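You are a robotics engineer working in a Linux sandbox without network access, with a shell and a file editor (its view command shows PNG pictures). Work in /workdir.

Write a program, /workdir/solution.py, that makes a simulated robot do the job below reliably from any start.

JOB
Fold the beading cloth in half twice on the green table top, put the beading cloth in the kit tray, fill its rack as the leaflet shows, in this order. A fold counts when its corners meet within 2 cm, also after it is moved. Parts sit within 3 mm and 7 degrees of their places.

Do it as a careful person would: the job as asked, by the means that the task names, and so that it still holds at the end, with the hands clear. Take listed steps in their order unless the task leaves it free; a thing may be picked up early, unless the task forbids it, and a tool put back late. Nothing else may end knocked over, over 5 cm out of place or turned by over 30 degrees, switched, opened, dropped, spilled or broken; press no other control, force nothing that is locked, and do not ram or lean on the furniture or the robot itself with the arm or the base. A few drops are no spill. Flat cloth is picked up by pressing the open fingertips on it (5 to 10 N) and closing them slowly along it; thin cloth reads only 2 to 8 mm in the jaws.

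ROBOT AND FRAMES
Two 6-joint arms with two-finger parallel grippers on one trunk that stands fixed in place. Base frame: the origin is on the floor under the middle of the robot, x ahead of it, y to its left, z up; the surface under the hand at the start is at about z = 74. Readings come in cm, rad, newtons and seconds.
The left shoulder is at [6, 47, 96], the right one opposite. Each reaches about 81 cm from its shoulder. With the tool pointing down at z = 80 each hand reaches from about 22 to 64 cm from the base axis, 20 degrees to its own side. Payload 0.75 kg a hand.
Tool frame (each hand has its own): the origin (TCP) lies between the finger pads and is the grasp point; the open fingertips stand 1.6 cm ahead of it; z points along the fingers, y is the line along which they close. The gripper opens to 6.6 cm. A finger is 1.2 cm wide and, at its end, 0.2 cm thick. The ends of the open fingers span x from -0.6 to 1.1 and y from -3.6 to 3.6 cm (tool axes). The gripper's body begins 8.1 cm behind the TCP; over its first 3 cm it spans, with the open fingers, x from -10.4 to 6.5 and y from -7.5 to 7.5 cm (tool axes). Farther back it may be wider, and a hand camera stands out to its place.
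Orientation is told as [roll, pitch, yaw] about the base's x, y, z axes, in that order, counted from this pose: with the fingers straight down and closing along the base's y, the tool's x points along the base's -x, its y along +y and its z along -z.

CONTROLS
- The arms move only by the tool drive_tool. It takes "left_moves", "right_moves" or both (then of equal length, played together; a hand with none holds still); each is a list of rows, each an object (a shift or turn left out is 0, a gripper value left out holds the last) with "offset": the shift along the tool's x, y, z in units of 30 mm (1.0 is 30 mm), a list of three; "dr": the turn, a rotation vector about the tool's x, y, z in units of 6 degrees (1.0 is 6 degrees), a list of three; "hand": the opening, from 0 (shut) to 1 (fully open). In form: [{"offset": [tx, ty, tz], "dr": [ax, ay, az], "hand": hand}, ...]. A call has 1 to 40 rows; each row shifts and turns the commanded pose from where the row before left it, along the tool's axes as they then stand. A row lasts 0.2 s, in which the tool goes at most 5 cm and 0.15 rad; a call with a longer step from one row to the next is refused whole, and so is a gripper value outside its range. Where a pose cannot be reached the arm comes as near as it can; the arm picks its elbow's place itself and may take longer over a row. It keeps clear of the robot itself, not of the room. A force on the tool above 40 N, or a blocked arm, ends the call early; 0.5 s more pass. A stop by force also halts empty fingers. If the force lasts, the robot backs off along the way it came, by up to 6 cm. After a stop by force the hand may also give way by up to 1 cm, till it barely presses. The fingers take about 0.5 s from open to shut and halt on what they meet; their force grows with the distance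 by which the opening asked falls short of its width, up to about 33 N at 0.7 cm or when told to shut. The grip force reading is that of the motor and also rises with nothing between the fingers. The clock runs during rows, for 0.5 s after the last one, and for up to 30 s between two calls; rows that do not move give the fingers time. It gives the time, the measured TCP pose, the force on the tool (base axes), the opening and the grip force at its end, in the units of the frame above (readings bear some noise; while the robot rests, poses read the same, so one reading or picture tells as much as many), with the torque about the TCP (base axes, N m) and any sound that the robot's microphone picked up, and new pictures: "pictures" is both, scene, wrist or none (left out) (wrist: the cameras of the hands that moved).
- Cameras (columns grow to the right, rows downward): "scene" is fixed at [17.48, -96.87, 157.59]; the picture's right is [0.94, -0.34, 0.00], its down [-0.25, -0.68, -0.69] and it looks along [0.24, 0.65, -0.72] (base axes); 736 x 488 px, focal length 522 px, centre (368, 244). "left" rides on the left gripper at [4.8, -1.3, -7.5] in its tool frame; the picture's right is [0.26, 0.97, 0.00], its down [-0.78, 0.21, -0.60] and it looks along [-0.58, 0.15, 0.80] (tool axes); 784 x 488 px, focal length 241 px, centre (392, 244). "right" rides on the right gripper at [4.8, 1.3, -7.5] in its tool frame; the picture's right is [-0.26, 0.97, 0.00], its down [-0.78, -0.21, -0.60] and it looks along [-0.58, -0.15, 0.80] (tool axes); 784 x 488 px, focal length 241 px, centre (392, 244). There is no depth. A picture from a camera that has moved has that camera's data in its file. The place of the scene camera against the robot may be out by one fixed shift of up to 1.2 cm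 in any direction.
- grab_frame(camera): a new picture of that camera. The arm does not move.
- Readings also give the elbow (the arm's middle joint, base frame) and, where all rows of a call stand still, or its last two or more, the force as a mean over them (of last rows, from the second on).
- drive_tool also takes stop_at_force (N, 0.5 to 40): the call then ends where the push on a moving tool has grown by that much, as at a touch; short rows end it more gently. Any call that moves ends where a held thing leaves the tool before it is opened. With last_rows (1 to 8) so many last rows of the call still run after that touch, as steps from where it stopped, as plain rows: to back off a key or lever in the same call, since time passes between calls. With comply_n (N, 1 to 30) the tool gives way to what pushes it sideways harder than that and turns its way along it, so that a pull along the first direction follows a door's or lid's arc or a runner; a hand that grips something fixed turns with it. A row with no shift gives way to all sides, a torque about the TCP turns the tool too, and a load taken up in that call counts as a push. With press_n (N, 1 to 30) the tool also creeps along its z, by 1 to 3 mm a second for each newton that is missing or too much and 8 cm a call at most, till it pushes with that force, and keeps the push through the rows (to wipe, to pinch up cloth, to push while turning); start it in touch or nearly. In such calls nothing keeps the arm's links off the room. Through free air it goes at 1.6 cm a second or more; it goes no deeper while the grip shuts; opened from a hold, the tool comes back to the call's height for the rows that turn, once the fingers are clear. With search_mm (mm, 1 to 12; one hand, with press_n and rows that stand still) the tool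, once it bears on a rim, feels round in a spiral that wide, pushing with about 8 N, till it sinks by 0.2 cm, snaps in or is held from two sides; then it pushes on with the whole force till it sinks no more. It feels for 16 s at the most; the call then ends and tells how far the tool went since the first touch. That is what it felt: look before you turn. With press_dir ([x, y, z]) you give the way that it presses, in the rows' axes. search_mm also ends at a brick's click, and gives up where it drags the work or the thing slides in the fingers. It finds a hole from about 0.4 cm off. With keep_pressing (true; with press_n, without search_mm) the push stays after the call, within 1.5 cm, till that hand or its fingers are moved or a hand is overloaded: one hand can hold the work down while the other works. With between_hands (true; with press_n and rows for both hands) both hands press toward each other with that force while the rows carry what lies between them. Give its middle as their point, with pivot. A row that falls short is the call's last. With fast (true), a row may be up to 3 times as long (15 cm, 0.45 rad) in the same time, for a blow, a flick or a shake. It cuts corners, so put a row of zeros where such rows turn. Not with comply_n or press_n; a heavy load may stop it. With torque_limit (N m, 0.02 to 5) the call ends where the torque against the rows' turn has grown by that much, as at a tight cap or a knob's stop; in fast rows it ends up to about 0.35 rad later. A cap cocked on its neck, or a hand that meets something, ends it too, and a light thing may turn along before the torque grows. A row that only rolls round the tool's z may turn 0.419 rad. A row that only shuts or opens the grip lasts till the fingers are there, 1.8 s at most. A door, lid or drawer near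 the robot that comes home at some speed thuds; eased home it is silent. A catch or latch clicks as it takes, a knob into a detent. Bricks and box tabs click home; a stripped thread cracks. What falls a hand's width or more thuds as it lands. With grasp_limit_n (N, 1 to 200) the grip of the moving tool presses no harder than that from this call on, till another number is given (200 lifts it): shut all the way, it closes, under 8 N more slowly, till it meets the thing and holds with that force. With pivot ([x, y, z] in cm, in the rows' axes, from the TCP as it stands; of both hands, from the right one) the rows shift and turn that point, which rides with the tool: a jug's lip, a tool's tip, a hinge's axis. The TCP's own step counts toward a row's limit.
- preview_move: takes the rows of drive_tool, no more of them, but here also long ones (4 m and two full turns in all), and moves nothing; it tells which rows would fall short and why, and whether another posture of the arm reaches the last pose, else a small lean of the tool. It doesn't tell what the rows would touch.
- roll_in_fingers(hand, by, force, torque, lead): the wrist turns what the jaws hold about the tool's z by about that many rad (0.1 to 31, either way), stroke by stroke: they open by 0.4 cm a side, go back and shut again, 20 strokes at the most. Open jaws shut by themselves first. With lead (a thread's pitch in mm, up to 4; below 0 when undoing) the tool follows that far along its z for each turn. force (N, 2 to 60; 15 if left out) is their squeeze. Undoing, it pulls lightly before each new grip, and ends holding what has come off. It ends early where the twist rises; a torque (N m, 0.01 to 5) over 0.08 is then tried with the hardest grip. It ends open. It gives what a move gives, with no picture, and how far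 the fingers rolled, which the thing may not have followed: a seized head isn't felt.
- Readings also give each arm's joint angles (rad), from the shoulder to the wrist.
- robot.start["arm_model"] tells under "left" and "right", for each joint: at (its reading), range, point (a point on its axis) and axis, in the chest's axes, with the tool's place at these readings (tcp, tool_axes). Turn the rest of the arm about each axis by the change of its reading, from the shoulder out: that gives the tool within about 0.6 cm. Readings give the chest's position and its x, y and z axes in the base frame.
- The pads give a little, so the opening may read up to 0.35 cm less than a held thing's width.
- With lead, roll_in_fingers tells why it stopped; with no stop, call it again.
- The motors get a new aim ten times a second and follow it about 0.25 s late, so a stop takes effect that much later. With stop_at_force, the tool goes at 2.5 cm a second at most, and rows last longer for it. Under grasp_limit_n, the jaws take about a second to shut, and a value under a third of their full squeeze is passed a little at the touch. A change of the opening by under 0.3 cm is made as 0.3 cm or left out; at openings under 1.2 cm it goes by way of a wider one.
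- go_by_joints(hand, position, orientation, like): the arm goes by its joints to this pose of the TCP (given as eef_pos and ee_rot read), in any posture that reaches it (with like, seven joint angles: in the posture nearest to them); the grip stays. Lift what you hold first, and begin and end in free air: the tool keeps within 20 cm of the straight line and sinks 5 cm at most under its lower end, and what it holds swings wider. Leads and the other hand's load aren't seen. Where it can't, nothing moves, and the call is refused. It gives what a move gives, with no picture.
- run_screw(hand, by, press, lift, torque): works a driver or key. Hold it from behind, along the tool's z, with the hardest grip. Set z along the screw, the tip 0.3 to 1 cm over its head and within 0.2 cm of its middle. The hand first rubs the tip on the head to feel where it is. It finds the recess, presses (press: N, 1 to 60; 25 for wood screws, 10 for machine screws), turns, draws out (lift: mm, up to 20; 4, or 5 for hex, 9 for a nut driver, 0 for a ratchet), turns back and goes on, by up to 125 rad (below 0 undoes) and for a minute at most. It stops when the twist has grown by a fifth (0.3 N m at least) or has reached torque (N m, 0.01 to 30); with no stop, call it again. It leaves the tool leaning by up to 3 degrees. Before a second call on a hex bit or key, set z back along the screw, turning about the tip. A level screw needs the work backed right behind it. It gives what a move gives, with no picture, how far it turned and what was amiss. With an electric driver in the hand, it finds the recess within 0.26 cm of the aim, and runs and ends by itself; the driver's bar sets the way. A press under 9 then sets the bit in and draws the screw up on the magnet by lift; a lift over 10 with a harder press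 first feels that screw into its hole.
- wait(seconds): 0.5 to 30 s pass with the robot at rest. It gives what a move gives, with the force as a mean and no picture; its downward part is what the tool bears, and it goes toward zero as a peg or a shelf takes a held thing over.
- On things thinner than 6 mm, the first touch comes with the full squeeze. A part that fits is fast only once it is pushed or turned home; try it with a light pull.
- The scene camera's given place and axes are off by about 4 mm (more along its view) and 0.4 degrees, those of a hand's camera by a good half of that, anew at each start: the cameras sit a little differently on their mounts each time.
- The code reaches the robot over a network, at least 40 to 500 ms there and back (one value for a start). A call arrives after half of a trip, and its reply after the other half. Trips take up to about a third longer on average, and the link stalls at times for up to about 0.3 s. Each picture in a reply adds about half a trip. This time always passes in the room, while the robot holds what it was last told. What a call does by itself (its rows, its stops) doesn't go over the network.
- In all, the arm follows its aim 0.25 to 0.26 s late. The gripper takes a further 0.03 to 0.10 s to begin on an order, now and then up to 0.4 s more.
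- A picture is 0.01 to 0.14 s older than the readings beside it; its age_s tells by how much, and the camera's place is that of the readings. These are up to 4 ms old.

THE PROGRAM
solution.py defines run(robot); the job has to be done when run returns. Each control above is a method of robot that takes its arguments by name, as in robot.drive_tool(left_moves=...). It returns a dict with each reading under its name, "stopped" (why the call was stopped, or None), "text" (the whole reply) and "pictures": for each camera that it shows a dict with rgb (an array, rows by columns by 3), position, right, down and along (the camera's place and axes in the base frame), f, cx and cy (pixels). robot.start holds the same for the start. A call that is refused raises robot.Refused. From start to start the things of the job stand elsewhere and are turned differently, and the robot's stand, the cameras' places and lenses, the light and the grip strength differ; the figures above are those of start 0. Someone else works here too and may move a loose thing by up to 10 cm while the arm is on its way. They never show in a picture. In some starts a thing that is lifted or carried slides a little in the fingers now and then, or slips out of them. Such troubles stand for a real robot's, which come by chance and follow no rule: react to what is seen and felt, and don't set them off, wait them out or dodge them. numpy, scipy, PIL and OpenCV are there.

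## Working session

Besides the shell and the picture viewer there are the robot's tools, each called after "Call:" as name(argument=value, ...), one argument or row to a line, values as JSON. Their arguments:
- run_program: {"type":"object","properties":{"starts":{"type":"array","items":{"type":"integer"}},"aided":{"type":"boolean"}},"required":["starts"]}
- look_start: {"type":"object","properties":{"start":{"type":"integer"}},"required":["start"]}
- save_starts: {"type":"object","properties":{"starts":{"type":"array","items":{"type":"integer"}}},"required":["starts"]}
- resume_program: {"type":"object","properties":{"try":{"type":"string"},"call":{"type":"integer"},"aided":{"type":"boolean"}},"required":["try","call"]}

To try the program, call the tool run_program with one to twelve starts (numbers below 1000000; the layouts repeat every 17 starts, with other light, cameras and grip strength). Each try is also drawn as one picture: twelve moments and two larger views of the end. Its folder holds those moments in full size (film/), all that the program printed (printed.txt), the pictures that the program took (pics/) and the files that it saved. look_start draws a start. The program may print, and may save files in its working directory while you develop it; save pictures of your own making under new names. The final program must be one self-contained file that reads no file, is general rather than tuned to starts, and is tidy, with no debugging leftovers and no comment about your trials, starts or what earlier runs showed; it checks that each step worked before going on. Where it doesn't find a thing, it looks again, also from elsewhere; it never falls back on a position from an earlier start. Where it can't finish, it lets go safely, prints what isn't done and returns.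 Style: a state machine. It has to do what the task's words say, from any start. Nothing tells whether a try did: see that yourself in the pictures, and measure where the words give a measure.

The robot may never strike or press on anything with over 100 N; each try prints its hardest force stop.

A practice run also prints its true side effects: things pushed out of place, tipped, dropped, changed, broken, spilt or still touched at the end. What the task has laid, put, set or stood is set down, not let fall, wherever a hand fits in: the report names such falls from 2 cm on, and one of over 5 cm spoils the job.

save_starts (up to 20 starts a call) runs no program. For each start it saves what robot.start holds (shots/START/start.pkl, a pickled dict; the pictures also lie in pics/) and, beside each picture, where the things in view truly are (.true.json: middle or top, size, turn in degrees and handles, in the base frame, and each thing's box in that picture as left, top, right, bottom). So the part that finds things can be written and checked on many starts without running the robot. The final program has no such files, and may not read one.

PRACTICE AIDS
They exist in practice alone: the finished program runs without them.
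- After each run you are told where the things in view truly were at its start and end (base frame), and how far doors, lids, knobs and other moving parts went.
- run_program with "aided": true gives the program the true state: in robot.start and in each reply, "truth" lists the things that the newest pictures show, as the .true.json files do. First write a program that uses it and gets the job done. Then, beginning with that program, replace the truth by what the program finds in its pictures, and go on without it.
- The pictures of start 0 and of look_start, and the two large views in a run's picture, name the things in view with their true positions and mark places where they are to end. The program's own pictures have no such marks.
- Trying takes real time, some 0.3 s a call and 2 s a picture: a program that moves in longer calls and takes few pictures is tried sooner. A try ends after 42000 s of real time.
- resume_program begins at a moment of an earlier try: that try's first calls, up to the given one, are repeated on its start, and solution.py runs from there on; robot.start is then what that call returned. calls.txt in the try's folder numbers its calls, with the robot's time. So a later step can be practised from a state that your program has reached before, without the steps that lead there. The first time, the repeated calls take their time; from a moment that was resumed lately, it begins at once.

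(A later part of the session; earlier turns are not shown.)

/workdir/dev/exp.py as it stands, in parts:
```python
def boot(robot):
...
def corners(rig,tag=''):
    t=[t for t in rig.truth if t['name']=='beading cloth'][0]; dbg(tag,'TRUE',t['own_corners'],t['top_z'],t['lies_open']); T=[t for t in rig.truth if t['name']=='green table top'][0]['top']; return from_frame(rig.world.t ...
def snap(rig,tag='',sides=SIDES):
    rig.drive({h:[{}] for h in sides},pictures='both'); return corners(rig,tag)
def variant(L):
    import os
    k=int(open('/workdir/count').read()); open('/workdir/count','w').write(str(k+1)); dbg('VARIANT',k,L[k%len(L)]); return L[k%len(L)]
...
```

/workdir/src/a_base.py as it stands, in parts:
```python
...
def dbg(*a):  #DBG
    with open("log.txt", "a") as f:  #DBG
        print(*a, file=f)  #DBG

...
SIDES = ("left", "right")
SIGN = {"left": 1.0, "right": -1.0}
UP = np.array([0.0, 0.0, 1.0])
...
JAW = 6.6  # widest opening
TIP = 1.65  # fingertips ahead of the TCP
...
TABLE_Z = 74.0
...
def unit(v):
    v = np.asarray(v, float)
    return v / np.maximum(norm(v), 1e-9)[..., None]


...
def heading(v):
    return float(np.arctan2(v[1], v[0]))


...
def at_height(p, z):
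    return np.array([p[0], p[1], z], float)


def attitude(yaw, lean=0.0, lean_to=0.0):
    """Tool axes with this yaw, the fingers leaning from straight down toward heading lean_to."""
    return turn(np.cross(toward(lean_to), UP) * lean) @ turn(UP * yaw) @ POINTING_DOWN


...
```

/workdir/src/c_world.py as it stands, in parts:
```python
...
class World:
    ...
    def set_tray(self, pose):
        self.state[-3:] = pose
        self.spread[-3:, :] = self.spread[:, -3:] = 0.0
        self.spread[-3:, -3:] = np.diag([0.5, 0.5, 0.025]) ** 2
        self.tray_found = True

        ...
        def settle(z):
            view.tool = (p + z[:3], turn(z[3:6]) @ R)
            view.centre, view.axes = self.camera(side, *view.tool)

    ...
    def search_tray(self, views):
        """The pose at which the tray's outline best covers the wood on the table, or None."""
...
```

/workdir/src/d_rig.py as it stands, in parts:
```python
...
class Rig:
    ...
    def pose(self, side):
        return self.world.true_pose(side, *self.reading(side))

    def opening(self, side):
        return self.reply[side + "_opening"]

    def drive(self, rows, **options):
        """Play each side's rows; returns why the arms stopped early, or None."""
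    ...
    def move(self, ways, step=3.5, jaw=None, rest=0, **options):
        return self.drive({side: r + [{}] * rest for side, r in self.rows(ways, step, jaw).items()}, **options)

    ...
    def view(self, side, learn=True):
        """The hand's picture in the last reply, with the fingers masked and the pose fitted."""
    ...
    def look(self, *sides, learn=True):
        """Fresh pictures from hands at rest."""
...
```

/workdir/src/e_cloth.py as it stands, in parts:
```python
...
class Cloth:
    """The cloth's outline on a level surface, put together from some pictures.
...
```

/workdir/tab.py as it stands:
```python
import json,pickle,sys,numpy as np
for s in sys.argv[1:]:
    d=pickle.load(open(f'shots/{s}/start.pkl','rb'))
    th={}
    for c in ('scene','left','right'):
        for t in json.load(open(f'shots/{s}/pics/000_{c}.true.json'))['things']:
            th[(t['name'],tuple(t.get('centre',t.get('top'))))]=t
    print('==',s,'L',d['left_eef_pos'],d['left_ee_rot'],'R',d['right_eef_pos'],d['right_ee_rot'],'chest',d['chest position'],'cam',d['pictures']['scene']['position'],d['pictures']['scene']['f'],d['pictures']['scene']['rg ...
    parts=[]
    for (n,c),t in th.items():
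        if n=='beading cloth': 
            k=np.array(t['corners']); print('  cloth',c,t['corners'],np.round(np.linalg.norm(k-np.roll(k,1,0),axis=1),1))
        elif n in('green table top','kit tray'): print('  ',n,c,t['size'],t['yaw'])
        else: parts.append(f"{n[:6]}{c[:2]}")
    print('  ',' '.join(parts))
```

```bash
cd /workdir; cat src/d_rig.py src/e_cloth.py dev/exp.py e3.py build.py dev/load.py
```

```text
# ------------------------------------------------------------------- motion

class Rig:
    """Both arms, moved in true poses, and their calibrated cameras."""

    def __init__(self, robot):
        self.robot, self.reply, self.world = robot, robot.start, World()
        self.green = {side: (-0.085, -0.2) for side in SIDES}
        self.aim = {side: self.reading(side) for side in SIDES}  # the commanded poses, as read
        self.calls = 0  #DBG
        self.truth = robot.start.get("truth")  #DBG

    def reading(self, side):
        R = Rotation.from_euler("xyz", self.reply[side + "_ee_rot"]).as_matrix() @ POINTING_DOWN
        return np.array(self.reply[side + "_eef_pos"]), R

    def pose(self, side):
        return self.world.true_pose(side, *self.reading(side))

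    def opening(self, side):
        return self.reply[side + "_opening"]

    def drive(self, rows, **options):
        """Play each side's rows; returns why the arms stopped early, or None."""
        count = max(len(r) for r in rows.values())
        for first in range(0, count, 40):
            chunk = {side: (r + [{}] * (count - len(r)))[first:first + 40] for side, r in rows.items()}
            extras = {key: value for key, value in options.items() if key != "pictures" or first + 40 >= count}
            self.reply = self.robot.drive_tool(**{side + "_moves": r for side, r in chunk.items()}, **extras)
            for side, played in chunk.items():
                p, R = self.aim[side]
                for row in played:
                    p, R = p + R @ row.get("offset", (0, 0, 0)) * 3, R @ turn(np.radians(row.get("dr", (0, 0, 0))) * 6)
                lost = self.reply["stopped"] or "press_n" in options or norm(p - self.reading(side)[0]) > 2.5
                self.aim[side] = self.reading(side) if lost else (p, R)
            self.calls += 1  #DBG
            self.truth = self.reply.get("truth") or self.truth  #DBG
            dbg(f"  [{self.calls}] t{self.reply['t']} w{time.time() - T0:.0f} n{count}", *[f"{s[0]} {self.pose(s)[0]} {np.degrees(self.pose(s)[1][2, 1]):.2f} F{self.reply[s + '_wrist_force'][2]} T{(self.pose(s)[1].T @ self.reply[s + '_torque'])[0]:.2f} o{self.opening(s)} g{self.reply[s + '_gripper_force']}" for s in rows], *options.keys(), self.reply["stopped"] or "")  #DBG
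            if self.reply["stopped"]:
                break
        return self.reply["stopped"]

    def rows(self, ways, step=3.5, jaw=None):
        """Rows that take the hands together through their lists of true poses.

        A pose may have the jaws' opening as a third item; jaw sets it at once.
        """
        rows = {side: [] for side in ways}
        now = {side: self.aim[side] for side in ways}
        width = {side: self.opening(side) for side in ways}
        for stage in zip(*ways.values()):
            goals = {side: self.world.read_pose(side, *pose[:2]) for side, pose in zip(ways, stage)}
            legs = {side: (p - now[side][0], now[side][1].T @ turn_between(now[side][1], R)) for side, (p, R) in goals.items()}
            count = int(max(np.ceil(max(norm(d) / step, norm(w) / min(0.14, 0.05 * step), 1)) for d, w in legs.values()))
            for (side, (d, w)), pose in zip(legs.items(), stage):
                for i in range(count):
                    R = now[side][1] @ turn(w * i / count)
                    row = {"offset": (R.T @ d / count / 3).tolist(), "dr": (np.degrees(w) / count / 6).tolist()}
                    if len(pose) > 2:
                        row["hand"] = float(np.clip(np.interp(i + 1, [0, count], [width[side], pose[2]]) / JAW, 0, 1))
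                    elif jaw is not None:
                        row["hand"] = float(np.clip(jaw / JAW, 0, 1))
                    rows[side].append(row)
                width[side] = pose[2] if len(pose) > 2 else width[side]
            now = goals
        return rows

    def move(self, ways, step=3.5, jaw=None, rest=0, **options):
        return self.drive({side: r + [{}] * rest for side, r in self.rows(ways, step, jaw).items()}, **options)

    def go(self, side, p, R=None, **options):
        return self.move({side: [(np.asarray(p, float), self.pose(side)[1] if R is None else R)]}, **options)

    def jaws(self, sides, width, rows=2, **options):
        return self.drive({side: [{"hand": float(np.clip(width / JAW, 0, 1))}] * rows for side in sides}, **options)

    @staticmethod
    def backed_off(side, p, R, rise):
        """A pose a little above this one, from which every joint comes down the same way."""
        axes, places = arm_joints(side, p, R)
        J = np.vstack([np.cross(axes, p - places).T, axes.T])
        back = np.linalg.lstsq(J, np.r_[UP * rise, 0, 0, 0], rcond=1e-3)[0]
        back[[1, 2, 4]] = np.where(back[[1, 2, 4]] < 0, -1, 1) * np.maximum(abs(back[[1, 2, 4]]), 0.018)
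        back[[0, 3, 5]] = 0.014, -0.025, 0.03
        d, w = np.split(J @ back, 2)
        return p + d, turn(w) @ R

    def settle(self, goals, within=0.15, tries=4, rise=1.0, **options):
        """Bring the hands exactly to their true poses; returns whether they are there.

        Each try comes down the same way, so friction holds the joints back
        alike and even a very small correction is followed.
        """
        for _ in range(tries):
            backs = {side: self.backed_off(side, p, R, rise) for side, (p, R) in goals.items()}
            ways = {side: [backs[side], backs[side], goal, goal, goal] for side, goal in goals.items()}
            if self.move(ways, step=2.5, **options):
                return False
            for side in goals:
                self.aim[side] = self.reading(side)
            dbg("     settle", {s[0]: (p - self.pose(s)[0], np.degrees(turn_between(self.pose(s)[1], R))) for s, (p, R) in goals.items()})  #DBG
            goals = {side: (p, R) for side, (p, R) in goals.items()
                     if max(norm(p - self.pose(side)[0]), 20 * norm(turn_between(self.pose(side)[1], R))) > within}
            if not goals:
                return True
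        return False

    def view(self, side, learn=True):
        """The hand's picture in the last reply, with the fingers masked and the pose fitted."""
        view = View(self.reply["pictures"][side], self.green[side])
        self.green[side] = view.green
        view.centre, view.axes = self.world.mount[side]
        for sign in (1, -1):
            for hull in FINGER_HULLS:
                outline = np.round(view.pixel(place_finger(hull, self.opening(side), sign))).astype(np.int32)
                cv2.fillConvexPoly(view.blind, cv2.convexHull(outline), 1)
        view.blind = cv2.dilate(view.blind, np.ones((5, 5), np.uint8))
        view.tool = self.pose(side)
        view.centre, view.axes = self.world.camera(side, *view.tool)
        if self.world.table_found:
            self.world.locate(side, view, *self.reading(side), learn=learn)
            dbg("     view", side, getattr(view, "fit", [0] * 3)[:3], view.rack_fit, view.surprise[:3], np.degrees(view.surprise[3:6]))  #DBG
        pickle.dump(dict(side=side, pic=self.reply["pictures"][side], centre=view.centre, axes=view.axes, tool=view.tool, blind=np.packbits(view.blind), opening=self.opening(side), reading=self.reading(side), truth=self.truth, world=self.world.__dict__), open(f"v{self.calls:03d}_{side}.pkl", "wb"))  #DBG
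        return view

    def look(self, *sides, learn=True):
        """Fresh pictures from hands at rest."""
        for _ in range(3):
            self.drive({side: [{}] for side in sides}, pictures="wrist")
            if all(side in self.reply["pictures"] for side in sides):
                return [self.view(side, learn) for side in sides]
        raise Trouble("a hand camera gives no picture")


# -------------------------------------------------------------------- cloth

class Cloth:
    """The cloth's outline on a level surface, put together from some pictures.

    Its corners run near left, near right, far right, far left.
    """

    CELL = 0.15

    def __init__(self, views, centre, z=TABLE_Z + 0.1, span=42.0):
        grid = level_grid(centre[:2] - span, centre[:2] + span, self.CELL, z)
        orange, weight = np.zeros((2,) + grid.shape[:2], np.float32)
        for view in views:
            value, seen = view.from_above(view.is_cloth(), grid)
            dark, _ = view.from_above(view.rgb.max(axis=2) < 0.22 * view.level, grid)
            sharpness = seen * (dark < 0.1) * ((view.centre[2] - z) / norm(grid - view.centre) ** 2) ** 4
            orange += value * sharpness
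            weight += sharpness
        mask = cv2.morphologyEx((orange > 0.5 * weight).astype(np.uint8), cv2.MORPH_CLOSE, np.ones((7, 7), np.uint8))
        mask = cv2.morphologyEx(mask, cv2.MORPH_OPEN, np.ones((3, 3), np.uint8))
        outlines = cv2.findContours(mask, cv2.RETR_EXTERNAL, cv2.CHAIN_APPROX_NONE)[0]
        outline = max(outlines, key=cv2.contourArea, default=np.zeros((1, 1, 2), np.int32))
        self.area = cv2.contourArea(outline) * self.CELL ** 2
        j, i = outline[:, 0].T
        self.edge = grid[i, j]
        self.clear = cv2.erode((weight > 0).astype(np.uint8), np.ones((7, 7), np.uint8))[i, j] > 0
        self.mask, self.grid = mask, grid  #DBG
        yaw = wrap(-np.radians(cv2.minAreaRect(outline)[2]), np.pi / 2)
        self.ahead, self.left = toward(yaw), toward(yaw + np.pi / 2)
        found = [self.corner(a * self.ahead, b * self.left) for a, b in ((-1, 1), (-1, -1), (1, -1), (1, 1))]
        self.corners, self.sure = (np.array(column) for column in zip(*found))
        self.centre = self.corners.mean(axis=0)
        self.size = np.array([np.ptp(self.edge @ self.ahead), np.ptp(self.edge @ self.left)])

    def corner(self, a, b):
        """The corner between the edges that face a and b, and whether both are in plain sight there."""
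        tip = self.edge[np.argmax(self.edge @ (a + b))]
        u, v = (self.edge - tip) @ a, (self.edge - tip) @ b
        lines = []
        for across, along in ((u, v), (v, u)):
            near = self.clear & (along < -0.5) & (along > -4.0) & (abs(across) < -0.6 * along)
            if near.sum() < 12:
                return tip, False
            lines.append(np.polyfit(along[near], across[near], 1))
        shift = np.linalg.solve([[1.0, -lines[0][0]], [-lines[1][0], 1.0]], [lines[0][1], lines[1][1]])
        return (tip + shift[0] * a + shift[1] * b, True) if norm(shift) < 0.8 else (tip, False)

    def rim(self, through, direction):
        """Where the line through a point leaves the cloth in this direction."""
        off = abs((self.edge - through) @ np.cross(UP, direction))
        return through + direction * ((self.edge[off < off.min() + 1.0] - through) @ direction).max()
def boot(robot):
    rig=Rig(robot); W=rig.world; r0=robot.start
    shots={h:[(View(r0['pictures'][h]),rig.opening(h))] for h in SIDES}
    for h in SIDES: W.mount[h]=mounted_camera(h,fit_mount(h,shots[h]))
    W.find_table([View(r0['pictures']['scene'])]+[rig.view(h) for h in SIDES])
    vs=[rig.view(h) for h in SIDES]
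    rig.move({h:[(np.array([38,22*SIGN[h],96.]),attitude(-0.3*SIGN[h]))] for h in SIDES}); vs+=rig.look(*SIDES)
    W.set_tray(W.search_tray(vs))
    rig.move({h:[(np.array([34,12*SIGN[h],88.]),attitude(-0.5*SIGN[h]))] for h in SIDES}); vs+=rig.look(*SIDES)
    dbg('table',W.table,'tray',W.tray)
    return rig
def keep(rig): pickle.dump(rig.world.__dict__,open('/workdir/world.pkl','wb'))
def again(robot):
    rig=Rig(robot); rig.world.__dict__.update(pickle.load(open('/workdir/world.pkl','rb'))); return rig
def corners(rig,tag=''):
    t=[t for t in rig.truth if t['name']=='beading cloth'][0]; dbg(tag,'TRUE',t['own_corners'],t['top_z'],t['lies_open']); T=[t for t in rig.truth if t['name']=='green table top'][0]['top']; return from_frame(rig.world.tray,into_frame((T[0]-24.5,T[1]-33.5,0),t['own_corners']))
def snap(rig,tag='',sides=SIDES):
    rig.drive({h:[{}] for h in sides},pictures='both'); return corners(rig,tag)
def variant(L):
    import os
    k=int(open('/workdir/count').read()); open('/workdir/count','w').write(str(k+1)); dbg('VARIANT',k,L[k%len(L)]); return L[k%len(L)]
def leaning(h,tip,yaw,to,most=57.5,least=0):
    for lean in np.radians(np.arange(least,70,2)):
        R=attitude(yaw,lean,to); p=tip-R[:,2]*TIP
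        if stretch(h,p,R)<most: break
    return p,R
def pinch(rig,G,op=6.5,force=9,n=14):
    rig.move({h:[(p+UP*6,R)] for h,(p,R) in G.items()},jaw=op)
    rig.settle({h:(p+UP*0.9,R) for h,(p,R) in G.items()},within=0.25,tries=3)
    for h in G:
        dn=(G[h][1].T@-UP).tolist()
        rig.drive({h:[{}]*5},press_n=force,press_dir=dn,keep_pressing=True)
    for h in G:
        dn=(G[h][1].T@-UP).tolist()
        rig.drive({h:[{}]*7},press_n=force+2,press_dir=dn,comply_n=1,keep_pressing=True)
    dn=np.mean([G[h][1].T@-UP for h in G],axis=0).tolist()
    for _ in range(6):
        if not rig.drive({h:[{'hand':float(w)/JAW,'dr':[0,0,0.1*(-1)**i]} for i,w in enumerate(np.r_[np.arange(rig.opening(h)-op/n,1.1,-op/n),0,0,0,0])] for h in G},press_n=force,comply_n=1,press_dir=dn): break
def report(c,tag=''):
    dbg(tag,'PAIRS',np.round([norm(c[a]-c[b]) for a,b in((0,3),(1,2),(0,1),(3,2),(0,2),(1,3))],1))

def drag(rig,D,force=3,R=None):
    "D: side -> (from, to)"
    Rr={h:R or attitude(-SIGN[h]*np.pi/2) for h in D}
    rig.move({h:[(at_height(a,TABLE_Z+TIP+6),Rr[h])] for h,(a,b) in D.items()},jaw=0)
    rig.settle({h:(at_height(a,TABLE_Z+TIP+1.3),Rr[h]) for h,(a,b) in D.items()},within=0.4,tries=2)
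    rig.drive({h:[{}]*5 for h in D},press_n=force); snap(rig,'pressed',['right'])
    rig.drive({h:[{'offset':(Rr[h].T@at_height(b-a,0)/24).tolist()}]*8+[{}] for h,(a,b) in D.items()},press_n=force)
    rig.move({h:[(rig.pose(h)[0]+UP*7,Rr[h])] for h in D},step=2)
def run(robot):
    V=variant([dict(op=6.5),dict(op=4.8)])
    rig=boot(robot); pickle.dump(rig.world.__dict__,open('world.pkl','wb')); c=corners(rig)
    ey=unit(c[0]+c[3]-c[1]-c[2]); ex=np.cross(ey,UP); yaw=heading(ex)
    M={'left':(c[0]+c[3])/2-ey*1.8,'right':(c[1]+c[2])/2+ey*1.8}
    Rr={h:attitude(yaw-SIGN[h]*np.pi/2) for h in SIDES}
    pinch(rig,{h:(at_height(M[h],TABLE_Z+0.2+TIP),Rr[h]) for h in SIDES},op=V['op'])
    snap(rig,'pinched')
    C=(M['left']+M['right'])/2; half=norm(M['left']-M['right'])/2
    def at(h,x,z,*w): return (np.array([x,C[1]+SIGN[h]*half,TABLE_Z+TIP+z]),attitude(-SIGN[h]*np.pi/2),*w)
    def path(L,**k): rig.move({h:[at(h,*a) for a in L] for h in SIDES},**k)
    rig.move({h:[(at_height(M[h],TABLE_Z+TIP+8),Rr[h])] for h in SIDES},step=2)
    path([(C[0]-3,16),(28,16)],step=2.5,rest=2); snap(rig,'hang')
    path([(29,14),(31.5,11.5),(35,7.5),(39,4),(42,2.2),(43.5,1.6)],step=1.5,rest=1); snap(rig,'laid')
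    path([(45,1.6,1.5),(46.5,1.8,3),(47.5,3,4),(47.5,6,4),(42,15,6.6)],step=1); report(snap(rig,'up'))
#!/usr/bin/env python3
import glob,sys,re
src=''.join(open(f).read() for f in sorted(glob.glob('/workdir/src/*.py')))
if sys.argv[1:]==['final']:
    src=''.join(l for l in src.splitlines(True) if not l.rstrip().endswith('#DBG'))
    src=re.sub(r'\n{4,}','\n\n\n',src).rstrip()+'\n'
elif sys.argv[1:]:
    src+='\n'+open('/workdir/dev/exp.py').read()+'\n'+open(sys.argv[1]).read()
compile(src,'solution.py','exec'); open('/workdir/solution.py','w').write(src)
import glob,sys,os
src=''.join(open(f).read() for f in sorted(glob.glob('/workdir/src/*.py')))
exec(compile(src,'all','exec'),globals())
def dbg(*a):
    if VERB: print(*a)
VERB=False
def readpose(r,h): return np.array(r[h+'_eef_pos']),Rotation.from_euler('xyz',r[h+'_ee_rot']).as_matrix()@POINTING_DOWN
def mkview(W,r,h):
    v=View(r['pictures'][h]); v.centre,v.axes=W.mount[h]
    for sg in(1,-1):
        for hull in FINGER_HULLS: cv2.fillConvexPoly(v.blind,cv2.convexHull(np.round(v.pixel(place_finger(hull,r[h+'_opening'],sg))).astype(np.int32)),1)
    v.blind=cv2.dilate(v.blind,np.ones((5,5),np.uint8))
    v.tool=W.true_pose(h,*readpose(r,h)); v.centre,v.axes=W.camera(h,*v.tool)
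    return v
def draw(v):
    im=v.rgb.astype(np.uint8).copy(); im[v.blind>0,2]=120
    if hasattr(v,'fit'):
        for u in v.fit[3]: cv2.circle(im,tuple(np.round(u).astype(int).tolist()),1,(255,0,255),-1)
        for u in v.fit[4]: cv2.circle(im,tuple(np.round(u).astype(int).tolist()),2,(255,0,0),-1)
    return im
def sheet(ims,cols,sc,out='/workdir/v/a.png'):
    ims=[cv2.resize(i,None,fx=sc,fy=sc,interpolation=cv2.INTER_AREA if sc<1 else cv2.INTER_CUBIC) for i in ims]
    ims+=[ims[0]*0]*(-len(ims)%cols)
    cv2.imwrite(out,np.vstack([np.hstack(ims[i:i+cols]) for i in range(0,len(ims),cols)])[...,::-1])
def loadview(f):
    d=pickle.load(open(f,'rb')); v=View(d['pic']); v.centre,v.axes,v.tool=d['centre'],d['axes'],d['tool']
    v.blind=np.unpackbits(d['blind'])[:v.blind.size].reshape(v.blind.shape); v.d=d; v.W=World(); v.W.__dict__.update(d['world']); return v
```

View /workdir/start0/pics/000_scene.png

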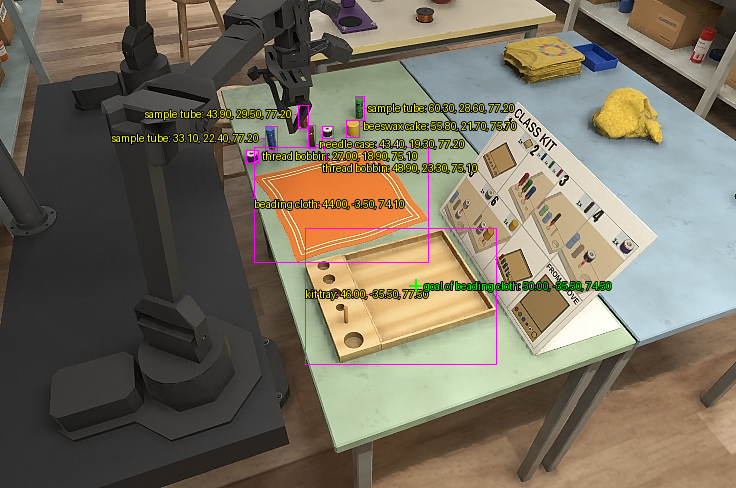

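```bash
cd /workdir; python3 tab.py 0 1; ls runs/012_start1 runs/012_start1/film; cat runs/012_start1/log.txt | cut -c1-200; nproc; free -g
```

```text
== 0 L [41.06, 20.12, 98.48] [0.012, 0.017, -0.002] R [32.15, -14.69, 106.2] [-0.018, 0.014, 0.004] chest [0.0, 0.01, 96.0] cam [ 17.48 -96.87 157.59] 522.5 (488, 736, 3) 241.4 (488, 784, 3)
  cloth (44.0, -3.5, 74.1) [[58.0, 14.2, 74.1], [25.8, 11.6, 74.1], [28.9, -20.6, 74.1], [61.1, -18.0, 74.1]] [32.3 32.3 32.3 32.3]
   green table top (54.5, -2.0, 74.0) [119.0, 59.0] -90.0
   kit tray (50.0, -35.5, 74.5) [22.6, 22.6] -90.0
   kit tray (46.0, -35.5, 77.5) [24.0, 32.0, 7.1] -90.0
   sample(43.9, 29.5) sample(60.3, 28.6) sample(33.1, 22.4) needle(43.4, 19.3) thread(27.0, 18.9) thread(48.9, 23.3) beeswa(55.8, 21.7)
== 1 L [35.42, 22.32, 106.89] [0.01, 0.014, -0.002] R [27.74, -8.02, 107.27] [-0.019, 0.012, 0.005] chest [0.02, 0.01, 96.0] cam [  18.7  -112.48  123.91] 588.0 (488, 736, 3) 241.4 (488, 784, 3)
  cloth (43.1, -0.8, 74.1) [[57.5, 16.5, 74.1], [25.3, 14.8, 74.1], [27.6, -17.5, 74.1], [59.9, -15.7, 74.1]] [32.3 32.2 32.4 32.4]
   green table top (54.5, -2.0, 74.0) [119.0, 59.0] -90.0
   kit tray (50.0, -35.5, 74.5) [22.6, 22.6] -90.0
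   kit tray (46.0, -35.5, 77.5) [24.0, 32.0, 7.1] -90.0
   sample(45.4, 28.0) sample(46.6, 37.7) sample(60.1, 34.9) needle(29.8, 27.4) thread(39.8, 34.6) thread(30.2, 40.5) beeswa(35.4, 22.7)
runs/012_start1:
calls.txt
film
film.png
log.txt
pics
printed.txt
solution.py
v000_left.pkl
v000_right.pkl
v002_left.pkl
v002_right.pkl
v004_left.pkl
v004_right.pkl
world.pkl

runs/012_start1/film:
00_0s.png
01_6s.png
02_11s.png
03_18s.png
04_25s.png
05_26s.png
06_26s.png
07_31s.png
08_37s.png
09_42s.png
10_43s.png
11_43s.png
VARIANT 1 {'op': 4.8}
     view left (89, 89, 97) 0 [ 0.48  0.54 -0.4 ] [ 5.16 -3.4   1.33]
     view right (118, 118, 143) 0 [0.01 0.03 0.03] [-1.56 -2.62 -1.45]
  [1] t2.6 w7 n6 l [38.   21.73 96.45] -0.13 F3.2 T-0.08 o6.59 g0.1 r [ 38.09 -21.75  95.98] 0.11 F1.5 T0.06 o6.59 g0.1 
  [2] t3.4 w10 n1 l [37.99 21.71 96.4 ] -0.13 F2.9 T-0.08 o6.59 g0.2 r [ 38.03 -21.8   95.86] 0.22 F0.9 T0.09 o6.59 g0.0 pictures 
     view left (63, 63, 65) 0 [-0.02  0.    0.09] [0.05 0.13 0.04]
     view right (48, 48, 65) 0 [ 0.02 -0.1  -0.17] [-0.5  -0.1   0.66]
tray score (np.float32(2007.7379), array([ 28.29, -35.41,  -0.02]))
  [3] t5.9 w17 n4 l [33.88 12.17 88.33] 0.12 F0.3 T0.05 o6.59 g0.0 r [ 33.88 -12.34  88.17] 0.14 F1.0 T0.10 o6.59 g0.0 
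  [4] t6.7 w20 n1 l [33.96 12.1  88.28] 0.23 F0.7 T0.08 o6.59 g0.1 r [ 33.95 -12.18  88.16] 0.26 F0.5 T0.06 o6.59 g0.2 pictures 
     view left (56, 56, 74) 0 [ 0.05  0.11 -0.01] [0.38 0.15 0.49]
     view right (71, 72, 84) 0 [-0.07 -0.03  0.04] [ 0.06 -0.17  0.46]
table [54.3  -2.27 -0.01] tray [ 28.29 -35.44  -0.01]
 TRUE [[25.3, 14.8, 74.1], [27.6, -17.5, 74.1], [59.9, -15.7, 74.1], [57.5, 16.5, 74.1]] 74.3 1.0
  [5] t9.2 w26 n8 l [40.29 13.77 81.92] -0.30 F1.5 T0.05 o4.81 g0.1 r [ 41.66 -14.74  82.11] 0.40 F0.7 T0.04 o4.81 g0.1 
  [6] t11.1 w31 n6 l [40.93 13.64 77.17] 0.46 F3.2 T0.10 o4.81 g0.0 r [ 42.34 -14.21  77.38] -0.27 F2.0 T-0.03 o4.81 g0.1 
     settle {'l': (array([-0.43,  0.12, -0.42]), array([ 0.29,  0.48, -0.31])), 'r': (array([-0.15, -0.72, -0.63]), array([-0.6 ,  0.24, -0.33]))}
  [7] t12.7 w35 n5 l [40.64 13.62 76.73] -0.09 F2.3 T0.03 o4.81 g0.1 r [ 42.14 -15.07  76.54] -0.25 F2.0 T-0.02 o4.81 g0.0 
     settle {'l': (array([-0.14,  0.13,  0.02]), array([ 0.11, -0.08,  0.19])), 'r': (array([0.05, 0.14, 0.21]), array([0.03, 0.25, 0.28]))}
  [8] t14.3 w38 n5 r [ 42.18 -14.96  76.86] 0.21 F1.5 T0.03 o4.81 g0.1 
     settle {'r': (array([ 0.02,  0.03, -0.11]), array([ 0.04, -0.21, -0.09]))}
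  [9] t16.0 w47 n5 l [40.68 13.49 75.69] 0.13 F14.6 T0.27 o4.81 g0.5 press_n press_dir keep_pressing 
  [10] t17.6 w61 n5 r [ 42.24 -14.93  75.78] -0.04 F14.1 T-0.28 o4.81 g0.3 press_n press_dir keep_pressing 
  [11] t19.6 w83 n7 l [40.72 13.42 75.66] 0.14 F13.7 T0.13 o4.81 g0.2 press_n press_dir comply_n keep_pressing 
  [12] t21.7 w105 n7 r [ 42.26 -14.91  75.78] -0.05 F13.0 T-0.14 o4.81 g0.0 press_n press_dir comply_n keep_pressing 
  [13] t25.1 w145 n14 l [40.76 13.18 75.72] 0.26 F10.9 T0.10 o0.89 g22.7 r [ 42.29 -14.81  75.78] -0.05 F12.0 T0.05 o0.38 g5.3 press_n comply_n press_dir 
  [14] t26.0 w159 n1 l [40.76 13.17 75.72] 0.26 F11.2 T0.08 o0.89 g22.0 r [ 42.29 -14.81  75.78] -0.05 F10.9 T0.06 o0.38 g5.4 pictures 
pinched TRUE [[28.0, 15.0, 74.1], [30.2, -17.3, 74.1], [58.5, -15.5, 74.1], [55.3, 16.6, 74.1]] 75.6 0.91
  [15] t27.6 w177 n4 l [39.52 13.69 81.73] -1.76 F-3.3 T-0.12 o0.86 g22.0 r [ 41.3  -14.98  81.62] 1.85 F-4.4 T0.12 o0.24 g33.3 
  [16] t30.4 w202 n11 l [27.62 13.69 90.42] -0.98 F-0.4 T-0.03 o0.84 g21.7 r [ 27.88 -15.02  90.63] 1.01 F-2.4 T0.11 o0.24 g33.5 
  [17] t31.3 w210 n1 l [27.61 13.69 90.43] -0.97 F-1.6 T-0.03 o0.84 g21.4 r [ 27.87 -15.01  90.64] 1.01 F-2.8 T0.10 o0.24 g33.6 pictures 
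hang TRUE [[27.6, 15.7, 75.8], [27.6, -16.5, 76.2], [31.5, -16.0, 74.1], [29.1, 16.1, 74.8]] 90.5 0.13
  [18] t35.9 w253 n19 l [42.4  13.55 76.32] -1.35 F2.3 T-0.09 o0.86 g21.9 r [ 42.67 -14.85  76.44] 0.76 F3.2 T-0.02 o0.24 g32.4 
  [19] t36.8 w263 n1 l [42.44 13.52 76.26] -1.47 F2.3 T-0.09 o0.86 g21.8 r [ 42.69 -14.86  76.44] 0.76 F2.3 T0.03 o0.24 g33.2 pictures 
laid TRUE [[30.3, 15.9, 74.1], [30.3, -16.4, 74.1], [34.3, -15.9, 74.1], [35.6, 15.5, 74.1]] 76.2 0.43
  [20] t41.8 w293 n21 l [41.92 14.   88.54] -1.55 F-1.6 T-0.04 o6.56 g0.0 r [ 42.21 -15.47  88.77] 1.28 F-2.0 T0.15 o6.56 g0.1 
  [21] t42.6 w298 n1 l [41.81 14.02 88.53] -1.84 F-1.4 T-0.07 o6.56 g0.0 r [ 42.11 -15.44  88.79] 1.32 F-1.6 T0.10 o6.56 g0.0 pictures 
up TRUE [[30.6, 16.4, 74.1], [30.5, -15.9, 74.2], [34.2, -15.4, 74.1], [36.2, 15.8, 74.1]] 75.6 0.46
 PAIRS [ 5.6  3.7 32.3 31.3 32.  32.2]
2
               total        used        free      shared  buff/cache   available
Mem:               3           0           3           0           0           3
Swap:              0           0           0
```

```bash
cd /workdir
python3 - <<'E'
import re
s=open('dev/exp.py').read()
a=s.index("    rig.move({h:[(np.array([38,22"); b=s.index("    dbg('table'")
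s=s[:a]+'''    rig.move({"left":[(np.array([33,20,96.]),attitude(-0.3))],"right":[(np.array([28,-27,96.]),attitude(0.0))]}); vs+=rig.look(*SIDES)
    W.set_tray(W.search_tray(vs)); dbg('tray0',W.tray)
    vs[-1]=rig.view('right'); rig.vs=vs
'''+s[b:]
a=s.index("def corners("); b=s.index("def snap(")
s=s[:a]+'''def corners(rig,tag=''):
    t=[t for t in (rig.truth or []) if t['name']=='beading cloth']
    if not t: return np.zeros((4,3))
    t=t[0]; dbg(tag,'TRUE',t['own_corners'],t['top_z'],t['lies_open']); return np.array(t['own_corners'])
'''+s[b:]
open('dev/exp.py','w').write(s)
s=open('src/c_world.py').read()
s=s.replace("np.diag([0.5, 0.5, 0.025]) ** 2","np.diag([0.7, 0.7, 0.025]) ** 2")
open('src/c_world.py','w').write(s)
E
cat > e6.py <<'E'
def pinch2(rig,G,op,force,n=12,lev=6):
    rig.settle({h:(p+UP*0.9,R) for h,(p,R) in G.items()},within=0.25,tries=3)
    rig.drive({h:[{}]*5 for h in G},press_n=force)
    rig.drive({h:[{}]*lev for h in G},press_n=force+2,comply_n=1)
    x0={h:rig.pose(h)[0] for h in G}
    for _ in range(6):
        if not rig.drive({h:[{'hand':float(w)/JAW,'dr':[0,0,0.1*(-1)**i]} for i,w in enumerate(np.r_[np.arange(rig.opening(h)-0.35,1.1,-0.35),0,0,0,0])] for h in G},press_n=force,comply_n=1): break
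    return x0
def run(robot):
    V=variant([dict(op=[3.0,4.2,3.0],f=9),dict(op=[3.6,3.6,4.8],f=9),dict(op=[4.2,3.0,3.6],f=5),dict(op=[3.6,4.2,3.0],f=14)])
    rig=boot(robot); cl=Cloth(rig.vs[2:],at_height(rig.world.table,0)+[-8,0,0]); dbg('own',cl.corners[:,:2].ravel(),cl.sure); corners(rig)
    for op in V['op']:
        for z in (15,7):
            c=cl.corners; ey=unit(c[0]+c[3]-c[1]-c[2]); ex=np.cross(ey,UP); yaw=heading(ex)
            M={'left':(c[0]+c[3])/2-ey*1.8,'right':(c[1]+c[2])/2+ey*1.8}
            Rr={h:attitude(yaw-SIGN[h]*np.pi/2) for h in SIDES}
            if z==7 and op!=V['op'][0]: break
            rig.move({h:[(at_height(M[h],TABLE_Z+TIP+z),Rr[h])] for h in SIDES},jaw=op,rest=1)
            vs=rig.look(*SIDES); cl=Cloth(vs,cl.centre,span=28); dbg('own',z,cl.corners[:,:2].ravel(),cl.sure)
        c=cl.corners; M={'left':(c[0]+c[3])/2-ey*1.8,'right':(c[1]+c[2])/2+ey*1.8}
        t0=snap(rig,'before',['right'])
        x0=pinch2(rig,{h:(at_height(M[h],TABLE_Z+0.2+TIP),Rr[h]) for h in SIDES},op,V['f'])
        t1=snap(rig,'pinched'); vs=[rig.view(h,learn=False) for h in SIDES]; c1=Cloth(vs,cl.centre,span=28); dbg('own',c1.corners[:,:2].ravel(),c1.sure)
        d=(t1-t0)@ex
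        for h,(a,b) in (('left',(0,3)),('right',(1,2))):
            m=(rig.pose(h)[0]-x0[h])@ex
            dbg('TAKEUP',h,'op',op,'f',V['f'],'near %.1f far %.1f sum %.1f diff %.2f'%(d[a]-m,m-d[b],d[a]-d[b],d[a]+d[b]-2*m),'aim %.2f'%((M[h]-x0[h])@ex),'own %.2f'%((c1.corners[a]+c1.corners[b]-2*rig.pose(h)[0])@ex),rig.opening(h))
        rig.move({h:[(rig.pose(h)[0]+UP*2.5,Rr[h])] for h in SIDES},step=1.5,rest=1); t2=snap(rig,'lifted',['right']); dbg('HELD',[rig.opening(h) for h in SIDES],((t2-t1)@ex))
        rig.move({h:[(at_height(rig.pose(h)[0],TABLE_Z+TIP+0.8),Rr[h]),(at_height(rig.pose(h)[0],TABLE_Z+TIP+0.8),Rr[h],6.0),(at_height(rig.pose(h)[0],TABLE_Z+TIP+4),Rr[h],6.0)] for h in SIDES},step=2); snap(rig,'opened',['right'])
        if op is V['op'][-1] and V['op'].index(op)==2: break
        P={h:M[h]+ex*7 for h in SIDES}
        rig.move({h:[(at_height(P[h],TABLE_Z+TIP+3),Rr[h],2),(at_height(P[h],TABLE_Z+TIP+0.8),Rr[h],2)] for h in SIDES}) if False else None
        P={h:M[h]-ex*6 for h in SIDES}
        rig.move({h:[(at_height(P[h],TABLE_Z+TIP+4),Rr[h],2),(at_height(P[h],TABLE_Z+TIP+1.0),Rr[h],2)] for h in SIDES})
        rig.drive({h:[{}]*4+[{'offset':(Rr[h].T@(-ex*0.4)).tolist()}]*4+[{}] for h in SIDES},press_n=4)
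        rig.move({h:[(rig.pose(h)[0]+UP*4,Rr[h])] for h in SIDES}); snap(rig,'flattened',['right'])
E
echo 0 > count; ./build.py e6.py
```

```text
(no output)
```

Call:
run_program(
  starts=[0,1,3,4],
  aided=true,
)

```text
start 0: the program ran to its end; ended at 98 s after 58 calls; force stops 0; side effects: none; picture: runs/013_start0/film.png
truly, at the start (base frame, cm): beading cloth middle [44.0, -3.5, 74.1], its own corners [[25.8, 11.6, 74.1], [28.9, -20.6, 74.1], [61.1, -18.0, 74.1], [58.0, 14.2, 74.1]], 100% lying open; green table top top [54.5, -2.0, 74.0], turned -90.0 degrees; kit tray top [50.0, -35.5, 74.5], turned -90.0 degrees; sample tube middle [43.9, 29.5, 77.2], turned -24.0 degrees; sample tube middle [60.3, 28.6, 77.2], turned 61.0 degrees; sample tube middle [33.1, 22.4, 77.2], turned 148.0 degrees; needle case middle [43.4, 19.3, 77.2], turned -96.0 degrees; thread bobbin middle [27.0, 18.9, 75.1], turned 99.0 degrees; thread bobbin middle [48.9, 23.3, 75.1], turned 152.0 degrees; beeswax cake middle [55.8, 21.7, 75.7], turned -166.0 degrees; kit tray middle [46.0, -35.5, 77.5], turned -90.0 degrees
truly, at the end (base frame, cm): beading cloth middle [31.8, -2.6, 72.4], its own corners [[24.2, 15.0, 64.7], [24.4, -16.4, 62.8], [44.6, -19.5, 74.1], [46.2, 12.5, 74.1]], 72% lying open; green table top top [54.5, -2.0, 74.0], turned -90.0 degrees; kit tray top [50.0, -35.5, 74.5], turned -90.0 degrees; sample tube middle [43.9, 29.5, 77.2], turned -24.0 degrees; sample tube middle [60.3, 28.6, 77.2], turned 61.0 degrees; sample tube middle [33.1, 22.4, 77.2], turned 148.0 degrees; needle case middle [43.4, 19.3, 77.2], turned -96.0 degrees; thread bobbin middle [27.0, 18.9, 75.1], turned 99.0 degrees; thread bobbin middle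 [48.9, 23.3, 75.1], turned 152.0 degrees; beeswax cake middle [55.8, 21.7, 75.7], turned -166.0 degrees; kit tray middle [46.0, -35.5, 77.5], turned -90.0 degrees

start 1: the program ran to its end; ended at 87 s after 53 calls; force stops 0; side effects: none; picture: runs/013_start1/film.png
truly, at the start (base frame, cm): beading cloth middle [43.1, -0.8, 74.1], its own corners [[25.3, 14.8, 74.1], [27.6, -17.5, 74.1], [59.9, -15.7, 74.1], [57.5, 16.5, 74.1]], 100% lying open; green table top top [54.5, -2.0, 74.0], turned -90.0 degrees; kit tray top [50.0, -35.5, 74.5], turned -90.0 degrees; sample tube middle [45.4, 28.0, 77.2], turned -21.0 degrees; sample tube middle [46.6, 37.7, 77.2], turned -137.0 degrees; sample tube middle [60.1, 34.9, 77.2], turned 57.0 degrees; needle case middle [29.8, 27.4, 77.2], turned -75.0 degrees; thread bobbin middle [39.8, 34.6, 75.1], turned -140.0 degrees; thread bobbin middle [30.2, 40.5, 75.1], turned 169.0 degrees; beeswax cake middle [35.4, 22.7, 75.7], turned -44.0 degrees; kit tray middle [46.0, -35.5, 77.5], turned -90.0 degrees
truly, at the end (base frame, cm): beading cloth middle [35.1, -1.9, 73.6], its own corners [[22.8, 13.9, 68.5], [23.3, -18.0, 69.7], [49.9, -17.6, 74.1], [49.1, 14.6, 74.1]], 87% lying open; green table top top [54.5, -2.0, 74.0], turned -90.0 degrees; kit tray top [50.0, -35.5, 74.5], turned -90.0 degrees; sample tube middle [45.4, 28.0, 77.2], turned -21.0 degrees; sample tube middle [46.6, 37.7, 77.2], turned -137.0 degrees; sample tube middle [60.1, 34.9, 77.2], turned 57.0 degrees; needle case middle [29.8, 27.4, 77.2], turned -75.0 degrees; thread bobbin middle [39.8, 34.6, 75.1], turned -140.0 degrees; thread bobbin middle [30.2, 40.5, 75.1], turned 169.0 degrees; beeswax cake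 middle [35.4, 22.7, 75.7], turned -44.0 degrees; kit tray middle [46.0, -35.5, 77.5], turned -90.0 degrees; leaflet middle [74.1, -39.2, 87.3], turned -89.0 degrees

start 3: the program ran to its end; ended at 86 s after 53 calls; force stops 0; side effects: none; picture: runs/013_start3/film.png
truly, at the start (base frame, cm): beading cloth middle [45.4, -3.2, 74.1], its own corners [[26.7, 11.4, 74.1], [30.9, -20.7, 74.1], [63.0, -17.2, 74.1], [58.8, 14.9, 74.1]], 100% lying open; green table top top [54.5, -2.0, 74.0], turned -90.0 degrees; kit tray top [50.0, -35.5, 74.5], turned -90.0 degrees; sample tube middle [42.2, 32.1, 77.2], turned 40.0 degrees; sample tube middle [35.0, 19.2, 77.2], turned -174.0 degrees; sample tube middle [40.8, 19.1, 77.2], turned 44.0 degrees; needle case middle [33.6, 35.0, 77.2], turned -117.0 degrees; thread bobbin middle [35.0, 44.6, 75.1], turned 138.0 degrees; thread bobbin middle [48.4, 41.5, 75.1], turned -67.0 degrees; beeswax cake middle [30.6, 26.5, 75.7], turned -24.0 degrees; kit tray middle [46.0, -35.5, 77.5], turned -90.0 degrees
truly, at the end (base frame, cm): beading cloth middle [36.5, -0.5, 73.9], its own corners [[23.4, 12.5, 67.4], [24.0, -19.0, 74.1], [53.7, -13.5, 74.1], [48.6, 18.2, 74.1]], 94% lying open; green table top top [54.5, -2.0, 74.0], turned -90.0 degrees; kit tray top [50.0, -35.5, 74.5], turned -90.0 degrees; sample tube middle [35.0, 19.2, 77.2], turned -174.0 degrees; sample tube middle [40.8, 19.1, 77.2], turned 44.0 degrees; thread bobbin middle [35.0, 44.6, 75.1], turned 138.0 degrees; thread bobbin middle [48.4, 41.5, 75.1], turned -67.0 degrees; beeswax cake middle [30.6, 26.5, 75.7], turned -24.0 degrees; kit tray middle [46.0, -35.5, 77.5], turned -90.0 degrees; leaflet middle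 [74.9, -37.8, 87.3], turned -90.0 degrees

start 4: the program crashed; ended at 0 s after 0 calls; force stops 0; side effects: none; picture: runs/013_start4/film.png
truly, at the start (base frame, cm): beading cloth middle [44.9, -0.8, 74.1], its own corners [[27.8, 15.5, 74.1], [28.8, -16.8, 74.1], [61.1, -16.4, 74.1], [60.1, 15.9, 74.1]], 100% lying open; green table top top [54.5, -2.0, 74.0], turned -90.0 degrees; kit tray top [50.0, -35.5, 74.5], turned -90.0 degrees; sample tube middle [32.6, 49.4, 77.2], turned -91.0 degrees; sample tube middle [34.0, 26.2, 77.2], turned 34.0 degrees; sample tube middle [37.0, 38.4, 77.2], turned -169.0 degrees; needle case middle [47.4, 19.1, 77.2], turned -80.0 degrees; thread bobbin middle [37.8, 47.8, 75.1], turned -40.0 degrees; thread bobbin middle [43.0, 23.6, 75.1], turned -31.0 degrees; beeswax cake middle [56.9, 22.9, 75.7], turned -15.0 degrees; kit tray middle [46.0, -35.5, 77.5], turned -90.0 degrees
truly, at the end (base frame, cm): beading cloth middle [44.9, -0.8, 74.1], its own corners [[27.8, 15.5, 74.1], [28.8, -16.8, 74.1], [61.1, -16.4, 74.1], [60.1, 15.9, 74.1]], 100% lying open; green table top top [54.5, -2.0, 74.0], turned -90.0 degrees; kit tray top [50.0, -35.5, 74.5], turned -90.0 degrees; sample tube middle [32.6, 49.4, 77.2], turned -91.0 degrees; sample tube middle [34.0, 26.2, 77.2], turned 34.0 degrees; sample tube middle [37.0, 38.4, 77.2], turned -169.0 degrees; needle case middle [47.4, 19.1, 77.2], turned -80.0 degrees; thread bobbin middle [37.8, 47.8, 75.1], turned -40.0 degrees; thread bobbin middle [43.0, 23.6, 75.1], turned -31.0 degrees; beeswax cake middle [56.9, 22.9, 75.7], turned -15.0 degrees; kit tray middle [46.0, -35.5, 77.5], turned -90.0 degrees
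Traceback (most recent call last):
  File "solution.py", line 759, in run
    V=variant([dict(op=[3.0,4.2,3.0],f=9),dict(op=[3.6,3.6,4.8],f=9),dict(op=[4.2,3.0,3.6],f=5),dict(op=[3.6,4.2,3.0],f=14)])
  File "solution.py", line 720, in variant
    k=int(open('/workdir/count').read()); open('/workdir/count','w').write(str(k+1)); dbg('VARIANT',k,L[k%len(L)]); return L[k%len(L)]
ValueError: invalid literal for int() with base 10: ''
```

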